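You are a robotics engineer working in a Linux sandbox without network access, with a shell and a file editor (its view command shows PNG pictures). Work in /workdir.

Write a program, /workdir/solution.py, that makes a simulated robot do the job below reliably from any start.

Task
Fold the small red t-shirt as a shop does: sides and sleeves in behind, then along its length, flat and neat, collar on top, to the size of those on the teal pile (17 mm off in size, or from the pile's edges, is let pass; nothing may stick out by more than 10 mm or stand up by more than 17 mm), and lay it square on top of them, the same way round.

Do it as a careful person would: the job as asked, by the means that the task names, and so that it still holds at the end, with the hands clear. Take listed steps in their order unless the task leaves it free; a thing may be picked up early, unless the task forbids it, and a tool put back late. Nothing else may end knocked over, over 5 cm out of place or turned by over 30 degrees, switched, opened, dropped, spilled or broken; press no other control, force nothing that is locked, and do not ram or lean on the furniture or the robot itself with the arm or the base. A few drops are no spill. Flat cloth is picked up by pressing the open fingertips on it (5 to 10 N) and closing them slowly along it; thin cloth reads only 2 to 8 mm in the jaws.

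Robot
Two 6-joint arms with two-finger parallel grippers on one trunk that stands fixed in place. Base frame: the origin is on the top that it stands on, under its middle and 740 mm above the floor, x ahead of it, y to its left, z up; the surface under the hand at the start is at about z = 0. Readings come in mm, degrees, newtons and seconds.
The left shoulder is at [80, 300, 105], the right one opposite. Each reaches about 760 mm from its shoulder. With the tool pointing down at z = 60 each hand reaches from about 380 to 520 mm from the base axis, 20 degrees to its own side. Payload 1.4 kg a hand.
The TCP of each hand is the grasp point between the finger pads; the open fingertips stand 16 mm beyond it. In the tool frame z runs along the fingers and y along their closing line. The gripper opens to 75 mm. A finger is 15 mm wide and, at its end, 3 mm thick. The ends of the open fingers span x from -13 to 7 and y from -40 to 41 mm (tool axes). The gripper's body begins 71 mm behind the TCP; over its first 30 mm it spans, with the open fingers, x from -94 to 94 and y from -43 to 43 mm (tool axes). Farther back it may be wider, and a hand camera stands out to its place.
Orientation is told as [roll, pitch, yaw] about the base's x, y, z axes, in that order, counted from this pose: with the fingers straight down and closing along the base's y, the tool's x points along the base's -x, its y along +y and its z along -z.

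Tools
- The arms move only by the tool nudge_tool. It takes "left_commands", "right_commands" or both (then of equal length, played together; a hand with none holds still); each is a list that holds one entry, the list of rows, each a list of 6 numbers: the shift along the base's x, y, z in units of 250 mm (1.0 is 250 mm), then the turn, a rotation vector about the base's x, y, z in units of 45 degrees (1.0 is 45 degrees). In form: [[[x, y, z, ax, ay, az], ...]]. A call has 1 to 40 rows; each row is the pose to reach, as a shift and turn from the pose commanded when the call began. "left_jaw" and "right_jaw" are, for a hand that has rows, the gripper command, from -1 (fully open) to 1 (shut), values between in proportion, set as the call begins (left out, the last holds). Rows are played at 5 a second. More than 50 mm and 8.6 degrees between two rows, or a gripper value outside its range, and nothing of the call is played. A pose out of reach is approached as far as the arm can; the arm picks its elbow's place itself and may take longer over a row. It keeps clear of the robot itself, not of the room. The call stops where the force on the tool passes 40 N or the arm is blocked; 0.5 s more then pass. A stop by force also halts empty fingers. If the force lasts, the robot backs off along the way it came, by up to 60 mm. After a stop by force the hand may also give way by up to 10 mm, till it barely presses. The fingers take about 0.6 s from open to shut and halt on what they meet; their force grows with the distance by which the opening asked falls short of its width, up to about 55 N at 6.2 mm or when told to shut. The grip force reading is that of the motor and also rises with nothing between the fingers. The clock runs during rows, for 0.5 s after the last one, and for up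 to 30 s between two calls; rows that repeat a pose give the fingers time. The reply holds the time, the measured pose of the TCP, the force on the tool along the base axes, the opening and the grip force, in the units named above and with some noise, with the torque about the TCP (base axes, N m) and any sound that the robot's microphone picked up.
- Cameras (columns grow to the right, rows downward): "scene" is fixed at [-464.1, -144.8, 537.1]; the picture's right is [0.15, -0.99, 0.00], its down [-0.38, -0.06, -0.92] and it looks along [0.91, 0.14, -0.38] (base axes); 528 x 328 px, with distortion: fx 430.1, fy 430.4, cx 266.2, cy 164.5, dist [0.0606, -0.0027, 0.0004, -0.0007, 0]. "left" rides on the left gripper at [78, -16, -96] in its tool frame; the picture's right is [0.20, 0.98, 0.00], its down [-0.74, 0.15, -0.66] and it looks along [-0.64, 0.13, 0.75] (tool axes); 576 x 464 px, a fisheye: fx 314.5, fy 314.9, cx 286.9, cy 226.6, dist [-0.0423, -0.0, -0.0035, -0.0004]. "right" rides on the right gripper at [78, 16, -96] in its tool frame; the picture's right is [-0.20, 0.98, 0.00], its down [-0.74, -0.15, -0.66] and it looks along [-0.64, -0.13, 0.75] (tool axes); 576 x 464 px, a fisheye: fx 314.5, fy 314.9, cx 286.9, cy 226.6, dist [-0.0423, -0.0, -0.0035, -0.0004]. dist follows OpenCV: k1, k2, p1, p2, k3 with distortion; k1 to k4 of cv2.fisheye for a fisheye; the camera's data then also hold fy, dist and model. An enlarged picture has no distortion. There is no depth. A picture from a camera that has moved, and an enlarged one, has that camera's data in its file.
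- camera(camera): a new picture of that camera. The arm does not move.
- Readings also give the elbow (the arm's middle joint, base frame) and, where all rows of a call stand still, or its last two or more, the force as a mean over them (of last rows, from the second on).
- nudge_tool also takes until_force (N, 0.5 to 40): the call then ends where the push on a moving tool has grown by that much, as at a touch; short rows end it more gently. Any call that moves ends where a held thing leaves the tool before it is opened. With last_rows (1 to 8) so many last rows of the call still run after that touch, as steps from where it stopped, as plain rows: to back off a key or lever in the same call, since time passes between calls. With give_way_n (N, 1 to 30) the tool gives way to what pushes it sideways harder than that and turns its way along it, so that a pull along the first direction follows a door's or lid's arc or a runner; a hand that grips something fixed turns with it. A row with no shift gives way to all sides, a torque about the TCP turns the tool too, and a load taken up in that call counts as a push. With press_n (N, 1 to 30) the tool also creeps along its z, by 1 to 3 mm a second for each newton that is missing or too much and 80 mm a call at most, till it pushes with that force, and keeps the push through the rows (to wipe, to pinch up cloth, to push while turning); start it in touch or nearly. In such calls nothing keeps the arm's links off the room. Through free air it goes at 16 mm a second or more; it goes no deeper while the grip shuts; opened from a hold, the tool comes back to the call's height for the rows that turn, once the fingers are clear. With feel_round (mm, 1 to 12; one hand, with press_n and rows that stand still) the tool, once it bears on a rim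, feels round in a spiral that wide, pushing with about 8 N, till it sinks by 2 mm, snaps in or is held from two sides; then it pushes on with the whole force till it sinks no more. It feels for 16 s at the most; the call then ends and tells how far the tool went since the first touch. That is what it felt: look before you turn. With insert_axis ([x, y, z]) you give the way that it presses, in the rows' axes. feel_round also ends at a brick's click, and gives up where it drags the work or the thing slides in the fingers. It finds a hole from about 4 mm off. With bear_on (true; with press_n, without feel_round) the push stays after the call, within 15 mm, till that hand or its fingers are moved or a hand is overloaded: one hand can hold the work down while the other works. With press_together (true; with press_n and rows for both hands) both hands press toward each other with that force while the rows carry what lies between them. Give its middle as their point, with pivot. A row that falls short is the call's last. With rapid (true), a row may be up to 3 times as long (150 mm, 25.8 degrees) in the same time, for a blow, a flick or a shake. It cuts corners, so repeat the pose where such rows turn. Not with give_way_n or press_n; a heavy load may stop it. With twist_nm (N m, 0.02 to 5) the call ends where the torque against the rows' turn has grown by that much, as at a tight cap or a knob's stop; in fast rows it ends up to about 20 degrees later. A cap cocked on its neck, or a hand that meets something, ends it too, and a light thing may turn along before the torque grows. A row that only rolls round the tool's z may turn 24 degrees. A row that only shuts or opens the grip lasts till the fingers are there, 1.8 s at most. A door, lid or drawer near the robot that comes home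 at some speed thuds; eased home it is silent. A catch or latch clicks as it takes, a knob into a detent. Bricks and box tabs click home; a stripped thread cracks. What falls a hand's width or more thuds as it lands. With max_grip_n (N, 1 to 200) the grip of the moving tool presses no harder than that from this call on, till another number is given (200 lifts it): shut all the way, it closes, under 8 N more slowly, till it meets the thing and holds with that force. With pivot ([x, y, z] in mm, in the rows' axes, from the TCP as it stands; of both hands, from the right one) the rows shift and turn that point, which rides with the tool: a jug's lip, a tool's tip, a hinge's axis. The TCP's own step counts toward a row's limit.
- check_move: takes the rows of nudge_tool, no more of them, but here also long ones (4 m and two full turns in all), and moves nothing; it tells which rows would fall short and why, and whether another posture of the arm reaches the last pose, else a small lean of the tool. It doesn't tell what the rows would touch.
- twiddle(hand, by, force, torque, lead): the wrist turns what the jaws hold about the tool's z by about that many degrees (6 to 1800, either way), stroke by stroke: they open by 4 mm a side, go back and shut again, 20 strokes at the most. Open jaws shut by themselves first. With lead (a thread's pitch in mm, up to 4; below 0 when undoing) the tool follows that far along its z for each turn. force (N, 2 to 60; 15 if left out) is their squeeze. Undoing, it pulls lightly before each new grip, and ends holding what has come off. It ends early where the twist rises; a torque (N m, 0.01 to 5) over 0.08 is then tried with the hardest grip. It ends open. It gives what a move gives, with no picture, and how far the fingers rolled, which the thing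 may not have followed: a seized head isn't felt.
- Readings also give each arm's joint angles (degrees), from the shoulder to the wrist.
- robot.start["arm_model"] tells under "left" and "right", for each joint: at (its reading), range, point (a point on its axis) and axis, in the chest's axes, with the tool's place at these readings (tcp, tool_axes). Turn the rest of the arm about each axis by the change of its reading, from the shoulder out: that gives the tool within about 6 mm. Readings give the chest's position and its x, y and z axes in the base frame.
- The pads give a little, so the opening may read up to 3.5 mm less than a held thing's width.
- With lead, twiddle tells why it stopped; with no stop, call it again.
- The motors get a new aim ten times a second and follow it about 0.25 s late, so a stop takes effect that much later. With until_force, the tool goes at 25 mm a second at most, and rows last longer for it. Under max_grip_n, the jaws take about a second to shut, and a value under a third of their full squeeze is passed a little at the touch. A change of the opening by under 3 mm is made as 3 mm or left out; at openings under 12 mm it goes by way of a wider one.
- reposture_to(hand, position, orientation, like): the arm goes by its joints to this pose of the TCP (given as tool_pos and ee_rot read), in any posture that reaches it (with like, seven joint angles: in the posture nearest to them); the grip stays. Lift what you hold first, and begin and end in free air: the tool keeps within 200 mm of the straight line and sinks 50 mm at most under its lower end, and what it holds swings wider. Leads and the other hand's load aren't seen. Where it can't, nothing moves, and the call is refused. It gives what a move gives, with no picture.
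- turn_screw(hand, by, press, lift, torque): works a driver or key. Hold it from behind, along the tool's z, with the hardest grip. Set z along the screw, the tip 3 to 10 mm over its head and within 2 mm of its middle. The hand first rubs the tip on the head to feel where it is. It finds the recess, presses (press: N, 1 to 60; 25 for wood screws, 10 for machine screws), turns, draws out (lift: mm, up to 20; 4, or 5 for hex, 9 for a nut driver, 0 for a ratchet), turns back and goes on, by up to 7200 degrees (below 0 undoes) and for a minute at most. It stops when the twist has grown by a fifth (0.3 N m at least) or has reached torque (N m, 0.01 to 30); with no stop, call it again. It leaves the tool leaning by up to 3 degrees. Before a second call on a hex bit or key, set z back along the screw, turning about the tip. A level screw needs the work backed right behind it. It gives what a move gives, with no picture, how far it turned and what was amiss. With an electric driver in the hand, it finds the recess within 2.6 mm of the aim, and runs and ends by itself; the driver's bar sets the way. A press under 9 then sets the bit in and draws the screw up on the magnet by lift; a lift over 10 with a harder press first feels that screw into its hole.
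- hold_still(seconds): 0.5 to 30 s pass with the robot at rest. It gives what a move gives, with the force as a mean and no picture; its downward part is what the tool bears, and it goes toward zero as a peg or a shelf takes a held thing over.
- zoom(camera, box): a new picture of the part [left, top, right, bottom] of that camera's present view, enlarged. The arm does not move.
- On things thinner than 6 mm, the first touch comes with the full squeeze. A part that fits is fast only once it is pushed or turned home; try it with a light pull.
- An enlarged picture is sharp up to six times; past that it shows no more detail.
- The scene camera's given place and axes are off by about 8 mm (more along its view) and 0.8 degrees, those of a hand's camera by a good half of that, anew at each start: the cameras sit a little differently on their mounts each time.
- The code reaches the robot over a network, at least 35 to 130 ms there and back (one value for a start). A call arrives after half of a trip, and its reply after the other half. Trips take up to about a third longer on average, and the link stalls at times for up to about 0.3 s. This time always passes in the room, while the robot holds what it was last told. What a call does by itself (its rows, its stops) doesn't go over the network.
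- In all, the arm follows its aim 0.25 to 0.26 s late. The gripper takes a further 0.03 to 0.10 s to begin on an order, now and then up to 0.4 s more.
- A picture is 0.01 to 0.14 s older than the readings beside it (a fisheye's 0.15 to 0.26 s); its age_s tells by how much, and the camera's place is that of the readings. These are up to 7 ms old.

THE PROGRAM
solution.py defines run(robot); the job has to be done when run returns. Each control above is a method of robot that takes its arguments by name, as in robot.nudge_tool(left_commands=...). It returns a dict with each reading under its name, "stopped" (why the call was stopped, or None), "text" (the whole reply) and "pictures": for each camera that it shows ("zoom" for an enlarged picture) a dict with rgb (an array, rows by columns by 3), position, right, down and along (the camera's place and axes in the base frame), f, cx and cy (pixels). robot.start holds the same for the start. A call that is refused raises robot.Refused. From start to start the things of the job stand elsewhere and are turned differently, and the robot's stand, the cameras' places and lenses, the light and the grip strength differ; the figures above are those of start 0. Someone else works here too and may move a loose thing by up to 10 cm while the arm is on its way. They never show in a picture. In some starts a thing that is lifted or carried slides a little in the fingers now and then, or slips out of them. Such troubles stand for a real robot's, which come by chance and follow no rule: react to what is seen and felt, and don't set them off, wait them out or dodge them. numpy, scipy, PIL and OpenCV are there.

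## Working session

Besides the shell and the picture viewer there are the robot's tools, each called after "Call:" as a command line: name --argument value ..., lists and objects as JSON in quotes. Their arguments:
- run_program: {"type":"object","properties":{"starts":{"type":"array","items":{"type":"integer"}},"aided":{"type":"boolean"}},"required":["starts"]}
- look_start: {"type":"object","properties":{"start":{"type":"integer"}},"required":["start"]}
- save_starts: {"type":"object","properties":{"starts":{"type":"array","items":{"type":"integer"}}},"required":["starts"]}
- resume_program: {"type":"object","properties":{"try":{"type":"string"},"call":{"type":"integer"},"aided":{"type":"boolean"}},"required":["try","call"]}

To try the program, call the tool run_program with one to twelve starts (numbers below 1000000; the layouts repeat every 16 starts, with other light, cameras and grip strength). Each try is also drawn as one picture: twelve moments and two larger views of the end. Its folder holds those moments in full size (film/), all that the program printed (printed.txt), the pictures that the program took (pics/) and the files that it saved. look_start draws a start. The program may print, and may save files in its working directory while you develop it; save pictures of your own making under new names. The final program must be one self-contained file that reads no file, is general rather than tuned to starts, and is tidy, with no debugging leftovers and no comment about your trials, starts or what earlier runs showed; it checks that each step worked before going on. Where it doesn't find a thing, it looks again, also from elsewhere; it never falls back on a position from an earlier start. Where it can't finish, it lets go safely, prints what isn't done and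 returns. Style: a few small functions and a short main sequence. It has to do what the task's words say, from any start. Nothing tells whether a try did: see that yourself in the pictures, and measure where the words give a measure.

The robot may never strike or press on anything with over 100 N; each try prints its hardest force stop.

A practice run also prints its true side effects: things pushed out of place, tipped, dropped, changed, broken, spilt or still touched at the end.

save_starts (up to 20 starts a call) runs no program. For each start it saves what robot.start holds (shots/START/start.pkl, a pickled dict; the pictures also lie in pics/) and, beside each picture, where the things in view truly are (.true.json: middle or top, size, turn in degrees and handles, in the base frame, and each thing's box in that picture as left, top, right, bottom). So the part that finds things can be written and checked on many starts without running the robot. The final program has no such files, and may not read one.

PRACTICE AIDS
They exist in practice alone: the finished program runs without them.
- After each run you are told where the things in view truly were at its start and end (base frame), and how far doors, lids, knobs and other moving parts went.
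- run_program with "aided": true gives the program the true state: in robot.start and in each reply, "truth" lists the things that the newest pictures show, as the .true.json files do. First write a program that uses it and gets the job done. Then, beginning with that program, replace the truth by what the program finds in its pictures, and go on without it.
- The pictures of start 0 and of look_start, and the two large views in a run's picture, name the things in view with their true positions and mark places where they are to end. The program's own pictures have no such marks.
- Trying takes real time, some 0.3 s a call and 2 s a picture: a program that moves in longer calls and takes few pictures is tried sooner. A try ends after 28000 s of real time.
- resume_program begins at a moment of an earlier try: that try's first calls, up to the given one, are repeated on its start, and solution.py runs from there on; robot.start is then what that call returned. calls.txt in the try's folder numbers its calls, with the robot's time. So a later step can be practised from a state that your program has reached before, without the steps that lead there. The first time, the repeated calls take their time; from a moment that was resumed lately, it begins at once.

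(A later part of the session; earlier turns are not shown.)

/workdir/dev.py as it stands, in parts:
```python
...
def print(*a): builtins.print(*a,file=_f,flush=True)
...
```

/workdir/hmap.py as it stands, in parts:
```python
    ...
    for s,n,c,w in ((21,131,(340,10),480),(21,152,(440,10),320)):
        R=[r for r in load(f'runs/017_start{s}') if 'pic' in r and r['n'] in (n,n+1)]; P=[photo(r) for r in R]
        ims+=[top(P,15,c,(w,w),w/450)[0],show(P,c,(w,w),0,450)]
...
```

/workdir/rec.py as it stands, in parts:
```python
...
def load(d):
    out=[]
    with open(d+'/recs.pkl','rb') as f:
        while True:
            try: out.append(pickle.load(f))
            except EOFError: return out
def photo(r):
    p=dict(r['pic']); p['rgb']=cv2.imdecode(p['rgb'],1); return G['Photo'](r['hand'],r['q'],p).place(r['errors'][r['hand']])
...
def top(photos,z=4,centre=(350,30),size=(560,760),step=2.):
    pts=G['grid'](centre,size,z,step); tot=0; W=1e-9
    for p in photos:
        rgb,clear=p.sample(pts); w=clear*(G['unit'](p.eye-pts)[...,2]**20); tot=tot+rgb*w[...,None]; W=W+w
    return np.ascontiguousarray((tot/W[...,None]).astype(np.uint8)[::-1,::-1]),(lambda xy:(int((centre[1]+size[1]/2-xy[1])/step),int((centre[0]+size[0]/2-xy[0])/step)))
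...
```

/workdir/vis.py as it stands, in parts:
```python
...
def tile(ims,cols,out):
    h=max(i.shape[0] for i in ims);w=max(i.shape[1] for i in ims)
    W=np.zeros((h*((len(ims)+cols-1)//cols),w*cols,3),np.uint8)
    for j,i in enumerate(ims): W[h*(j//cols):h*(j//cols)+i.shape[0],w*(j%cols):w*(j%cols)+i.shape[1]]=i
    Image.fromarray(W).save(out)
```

```bash
cd /workdir; python3 story.py 017 'take_out|spread' 225 16 18 19 20 22 26 27; for s in 17 19 20 22 26 27; do echo == $s; tail -3 runs/017_start$s/log.txt | cut -c1-220; done
```

```text
== 17
    raise Failed(f"the {hand} hand holds nothing")
<run_path>.Failed: the right hand holds nothing

== 19
    raise Failed(f"the {hand} arm stopped short of {p.round()}")
<run_path>.Failed: the left arm stopped short of [221. 152. 174.]

== 20
    raise Failed(self.state["stopped"])
<run_path>.Failed: stopped in row 9 (left hand): the held thing left the tool; the commanded pose is now the measured one

== 22
    raise Failed("the shirt would not lie flat")
<run_path>.Failed: the shirt would not lie flat

== 26
    raise Failed("the shirt would not lie flat")
<run_path>.Failed: the shirt would not lie flat

== 27
    raise Failed("the shirt would not lie flat")
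<run_path>.Failed: the shirt would not lie flat
```

View /workdir/v/a.png

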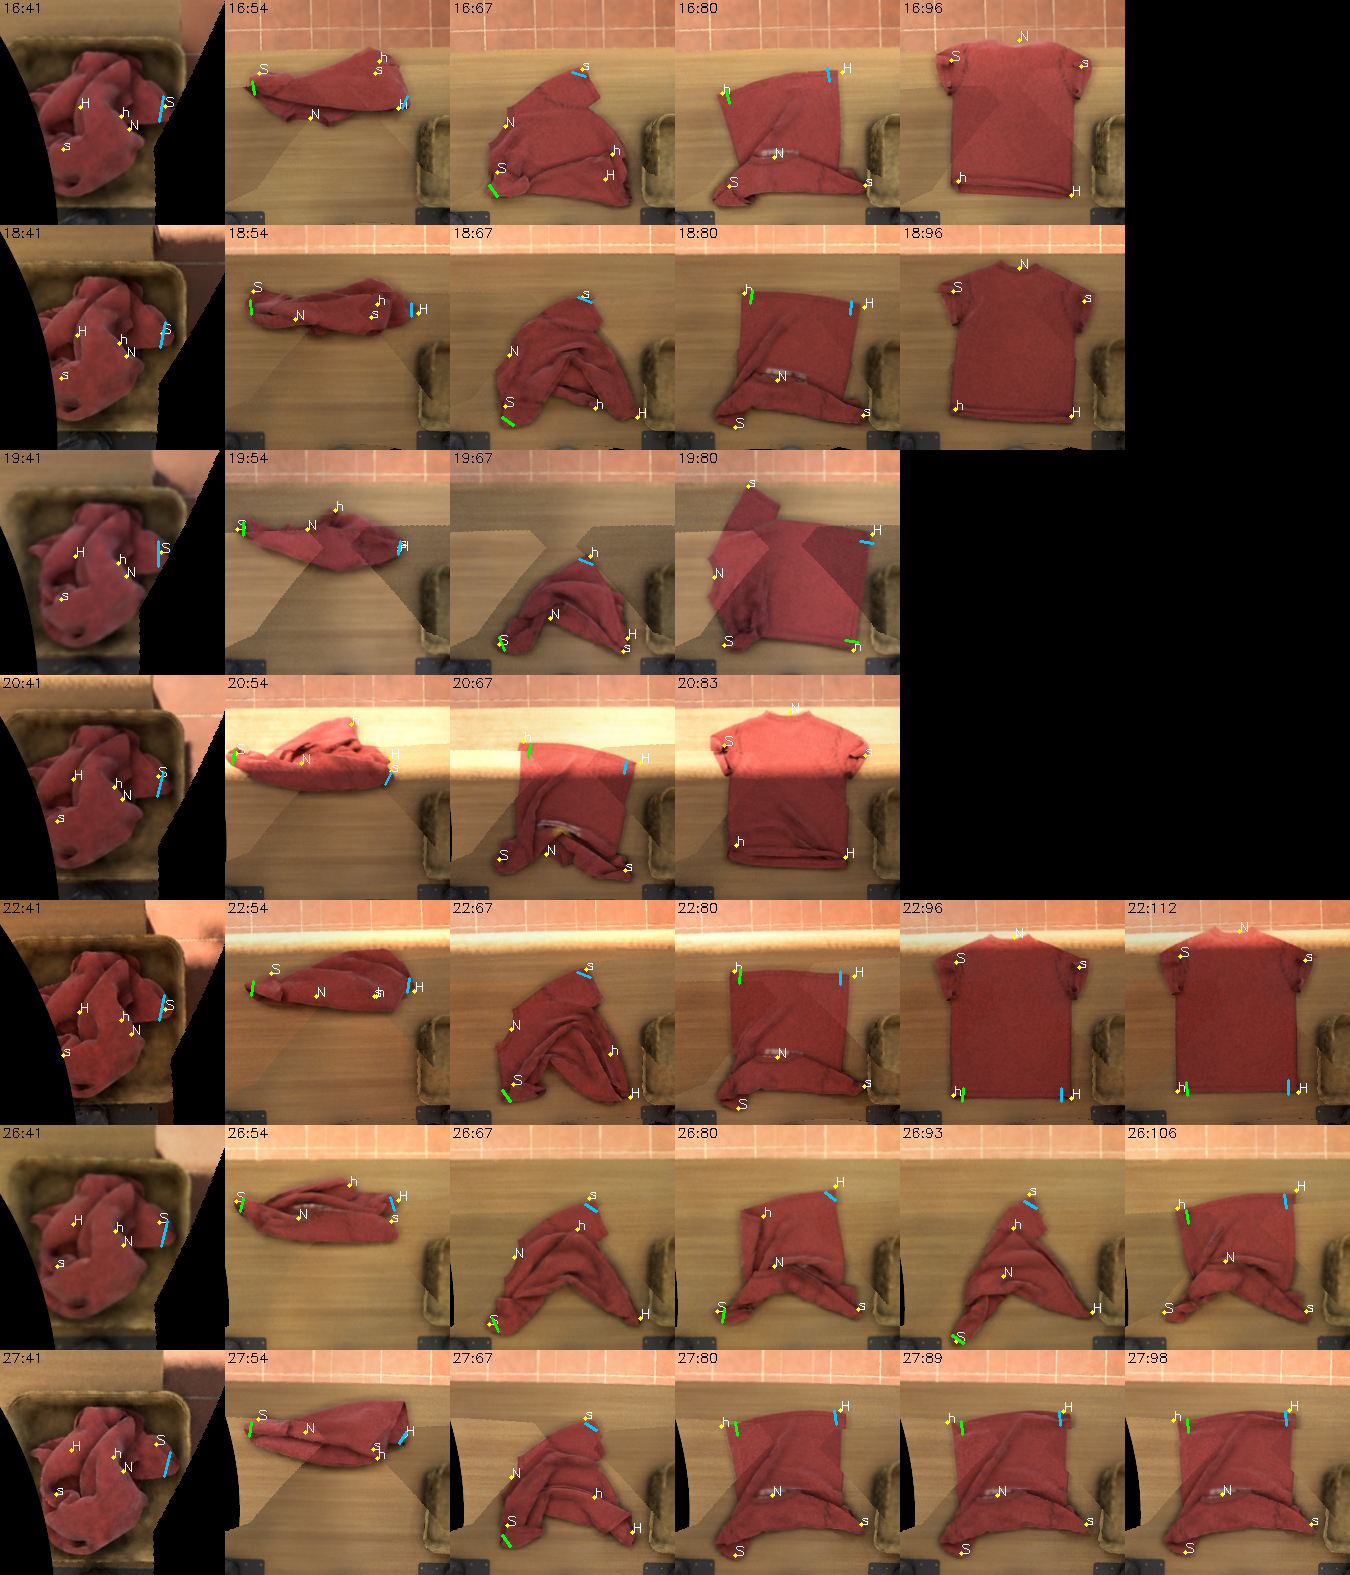

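```bash
cd /workdir; python3 story.py 017 'fold' 250 16 18 20 21 23
```

```text
(no output)
```

View /workdir/v/a.png

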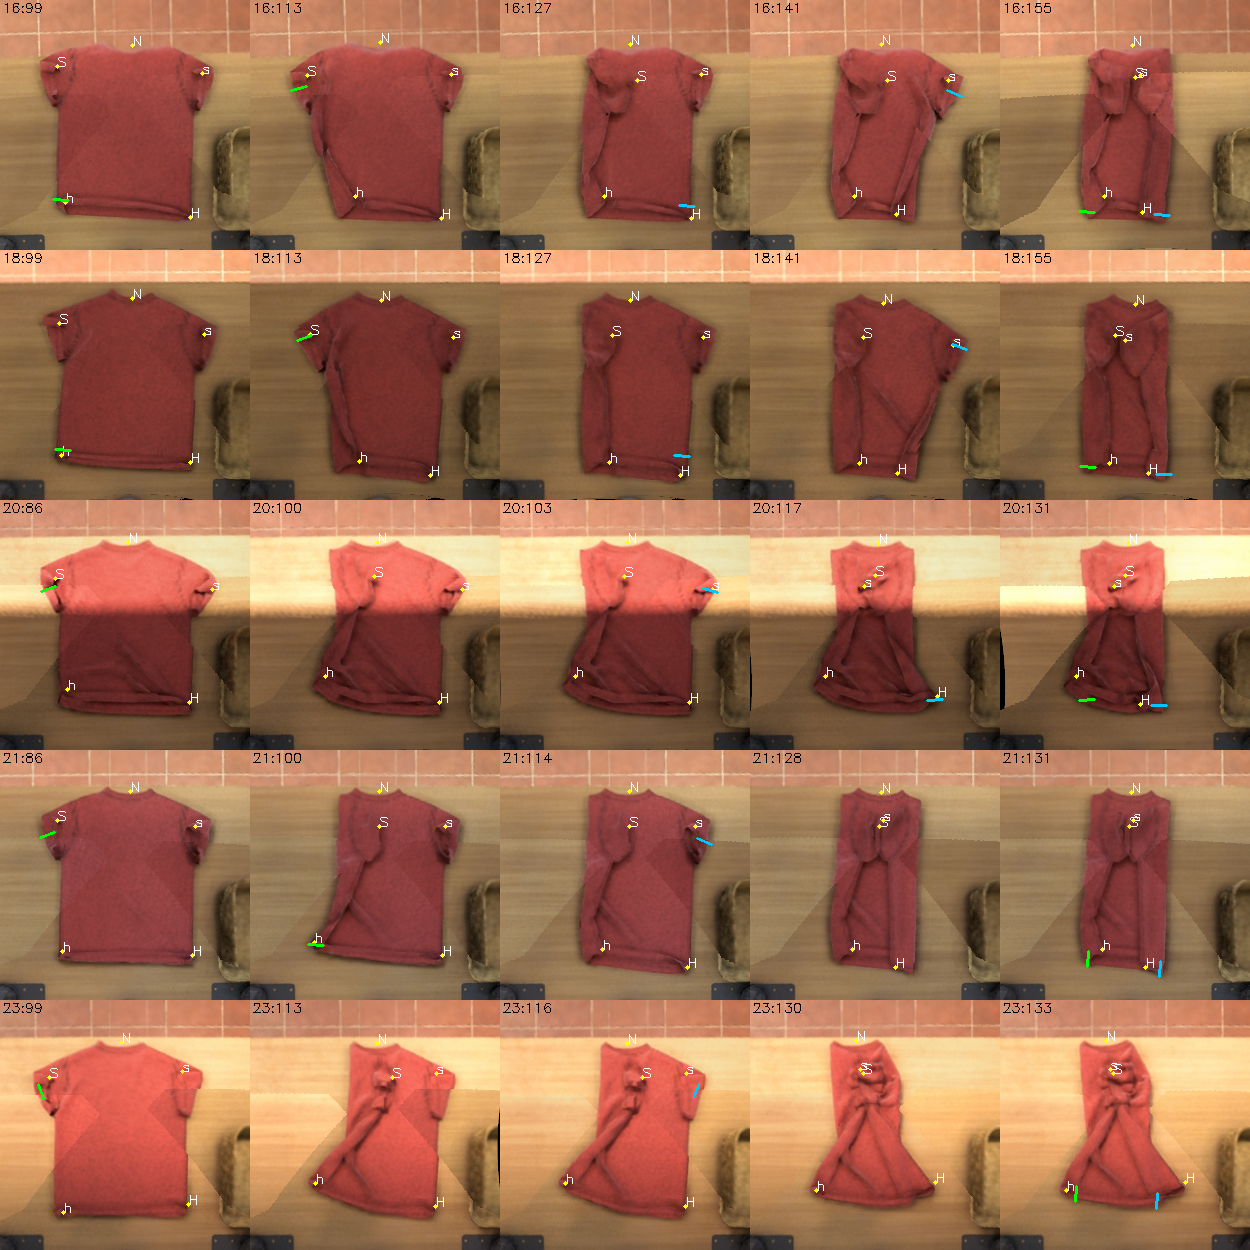

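```bash
cd /workdir; cat > chk.py <<'E'
from rec import *
for d in sorted(glob.glob(f'runs/{sys.argv[1]}_*')):
    seq={'basket':[],'teal':[]}
    for r in load(d):
        if isinstance(r.get('truth'),list):
            for t in r['truth']:
                for k in seq:
                    if k in t['name'] and t['centre'][2]>20:
                        v=(int(t['centre'][0]),int(t['centre'][1]),int(t['yaw']))
                        if not seq[k] or np.abs(np.array(v)-seq[k][-1][1]).max()>2: seq[k].append((r['n'],v))
    print(d[9:],*[f"{k}: "+' '.join(f"#{n}:{a},{b},{c}" for n,(a,b,c) in s) for k,s in seq.items()])
E
python3 chk.py 017; grep -E "^#(3[0-9]|4[0-9]|5[0-5]) " runs/017_start17/log.txt | cut -c1-150; python3 story.py 017 'take_out' 330 17 21 23 24 25
```

```text
start16 basket: #2:285,-160,98 #41:220,-322,89 #210:278,-166,105 teal: #2:255,566,121
start17 basket: #2:279,-267,99 #41:246,-313,92 teal: #2:290,379,61
start18 basket: #2:307,-122,96 #41:216,-319,90 #210:310,-120,102 teal: #2:254,532,107
start19 basket: #2:306,-211,70 #41:225,-318,90 #54:226,-330,89 teal: #2:376,454,78
start20 basket: #2:307,-179,121 #41:226,-313,89 #54:227,-331,88 teal: #2:213,532,66
start21 basket: #2:373,-122,116 #41:224,-317,90 #54:224,-328,91 #186:376,-113,124 teal: #2:317,529,87
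start22 basket: #2:339,-111,67 #41:215,-322,90 teal: #2:366,617,105
start23 basket: #2:341,-106,116 #41:231,-318,89 #54:233,-334,88 #188:324,-99,120 teal: #2:229,484,73
start24 basket: #2:317,-182,125 teal: #23:214,612,108
start25 basket: #2:391,-168,83 #41:233,-317,89 #54:233,-334,88 teal: #2:293,492,64
start26 basket: #2:354,-134,88 #41:234,-314,88 #54:238,-334,86 teal: #2:366,503,85
start27 basket: #2:387,-124,59 #41:233,-312,91 #54:239,-329,86 teal: #2:282,559,96
#31 t=44 real 8/120 shift_basket/look_at n=9 | r 346,-349,402 47,28,-98 F0,0,0 w75.1 g0 
#33 t=49 real 5/130 shift_basket n=21 | r 286,-390,143 -4,-4,17 F4,0,2 w43.9 g0 
#34 t=51 real 5/135 shift_basket n=4 | r 284,-390,44 -4,-4,18 F4,0,0 w43.9 g0 
#35 t=52 real 12/148 shift_basket n=1 | r 280,-379,45 0,-4,17 F0,-2,2 w6.8 g53 
#36 t=53 real 17/165 shift_basket n=4 | r 234,-407,44 0,-4,6 F3,2,8 w6.5 g53 
#37 t=54 real 9/174 shift_basket n=1 | r 232,-412,44 0,-4,5 F1,5,10 w6.5 g53 
#38 t=55 real 12/186 shift_basket n=1 | r 233,-445,41 -10,-3,5 F-1,1,2 w43.9 g1 
#39 t=56 real 13/199 shift_basket n=4 | r 233,-433,184 -7,-5,5 F-1,-1,-2 w43.5 g0 
#40 t=62 real 8/207 take_out/look_at n=23 | r 290,-482,402 46,28,-127 F-1,1,-2 w74.5 g0 
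#42 t=64 real 3/214 take_out/pinch/pinch n=7 | l 355,334,405 -47,28,97 F-1,-4,-5 w75.1 g0 
#43 t=71 real 9/223 take_out/pinch/pinch n=33 | r 252,-235,75 -2,21,68 F0,0,1 w39.4 g0 
#44 t=72 real 7/230 take_out/pinch/pinch n=2 | r 253,-233,60 -3,22,68 F4,3,18 w39.4 g0 
#45 t=74 real 5/235 take_out/pinch/pinch n=6 | r 252,-233,61 -3,22,69 F0,-1,10 w39.4 g0 
#46 t=75 real 9/244 take_out/pinch/pinch n=1 | r 248,-233,60 -2,23,69 F1,0,8 w0.0 g37 
```

View /workdir/v/a.png

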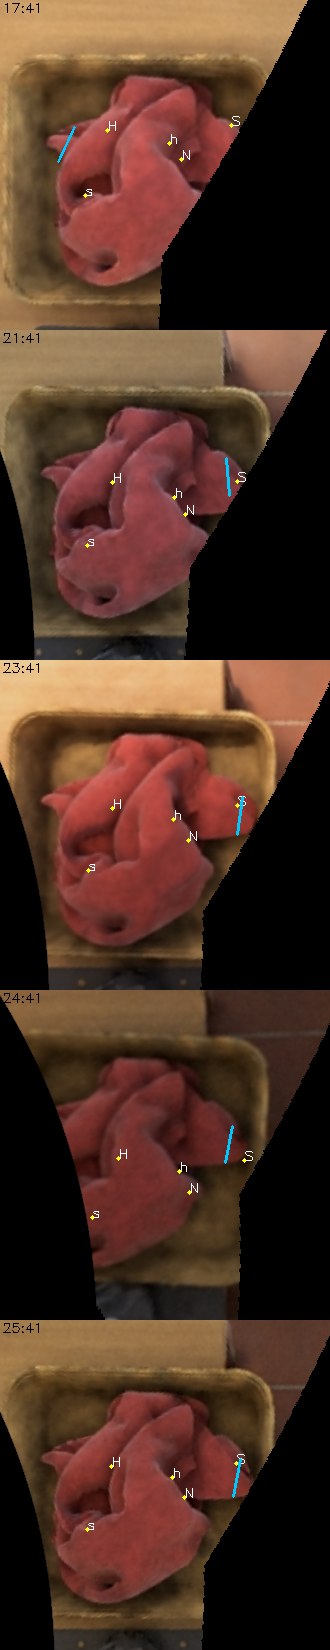

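```bash
cd /workdir; grep -E "^#(3[0-9]|4[0-9]) " runs/017_start24/log.txt | cut -c1-150; ls runs/017_start24 runs/017_start24/film; python3 - <<'E'
from rec import *
for r in load('runs/017_start24'):
    if isinstance(r.get('truth'),list) and r['n']>25:
        print(r['n'],[(t['name'][:8],t['centre'],t.get('tilt')) for t in r['truth'] if 'bask' in t['name']])
E
cat runs/017_start24/printed.txt | tail -5
```

```text
#31 t=44 real 8/125 shift_basket/look_at n=11 | r 362,-240,429 48,28,-80 F0,-1,-2 w75.0 g0 
#33 t=50 real 6/136 shift_basket n=21 | r 408,-259,145 -2,1,40 F0,0,1 w44.1 g0 
#34 t=52 real 6/141 shift_basket n=5 | r 410,-259,42 2,6,40 F2,1,2 w44.1 g0 
#35 t=53 real 10/151 shift_basket n=1 | r 403,-254,43 5,5,39 F5,0,6 w6.7 g52 
#36 t=56 real 41/192 shift_basket n=13 | r 236,-403,43 7,6,1 F0,5,5 w6.3 g52 
#37 t=57 real 17/209 shift_basket n=2 | r 231,-407,43 6,5,0 F7,7,9 w6.3 g52 
#38 t=58 real 14/223 shift_basket n=1 | r 231,-440,40 -3,6,3 F1,3,2 w44.5 g1 
#39 t=59 real 21/244 shift_basket n=5 | r 234,-437,186 -10,-6,2 F-1,0,-3 w44.3 g0 
#40 t=64 real 13/257 take_out/look_at n=22 | r 310,-480,429 47,27,-126 F0,-1,2 w75.0 g0 
#42 t=67 real 3/264 take_out/pinch/pinch n=7 | l 350,350,408 -47,29,98 F-2,0,-1 w75.0 g0 
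#43 t=70 real 9/272 take_out/pinch/pinch n=11 | r 244,-392,73 -4,28,-102 F0,0,1 w39.9 g0 
#44 t=71 real 9/281 take_out/pinch/pinch n=2 | r 245,-391,49 -2,29,-102 F1,1,7 w39.9 g0 
#45 t=72 real 17/298 take_out/pinch/pinch n=6 | r 245,-390,49 -3,30,-102 F0,-1,9 w39.9 g0 
#46 t=74 real 19/317 take_out/pinch/pinch n=1 | r 249,-391,48 -1,30,-102 F0,-2,8 w2.5 g52 
#47 t=83 real 86/403 take_out/trail n=40 | r 410,55,235 -6,-38,46 F0,-1,0 w2.3 g52 
#49 t=85 real 16/422 take_out/trail n=6 | r 402,215,80 -6,-42,57 F4,6,2 w2.3 g52 
runs/017_start24:
calls.txt
film
film.png
log.txt
pics
printed.txt
recs.pkl
solution.py

runs/017_start24/film:
00_0s.png
01_20s.png
02_44s.png
03_64s.png
04_83s.png
05_100s.png
06_119s.png
07_144s.png
08_164s.png
09_196s.png
10_227s.png
11_252s.png
26 []
27 []
29 []
30 []
32 [('shallow ', [317.0, -182.0, 28.0], 0)]
41 []
54 []
55 []
67 []
68 []
80 []
81 []
96 []
97 []
112 []
113 []
EXC Failed('the shirt would not lie flat')
```

```bash
cd /workdir; python3 - <<'E'
from rec import *
ims=[]
for s in range(16,28):
    R=[r for r in load(f'runs/017_start{s}') if 'pic' in r and 'calib' in r['where']]
    E=[r for r in load(f'runs/017_start{s}') if 'pic' in r and 'calib' not in r['where']][0]['errors']
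    for r in R: r['errors']=E
    im,px=top([photo(r) for r in R],0,(300,130),(800,1500),3.4)
    for y in range(-600,901,100): cv2.line(im,px((-90,y)),px((-70,y)),(255,255,0),1)
    for y in (-400,): cv2.line(im,px((-90,y)),px((700,y)),(255,255,0),1)
    cv2.line(im,px((500,-600)),px((500,900)),(255,255,0),1)
    cv2.putText(im,str(s),(2,12),0,.45,(0,0,0)); ims.append(im)
vis.tile(ims,4,'v/a.png')
E
```

```text
(no output)
```

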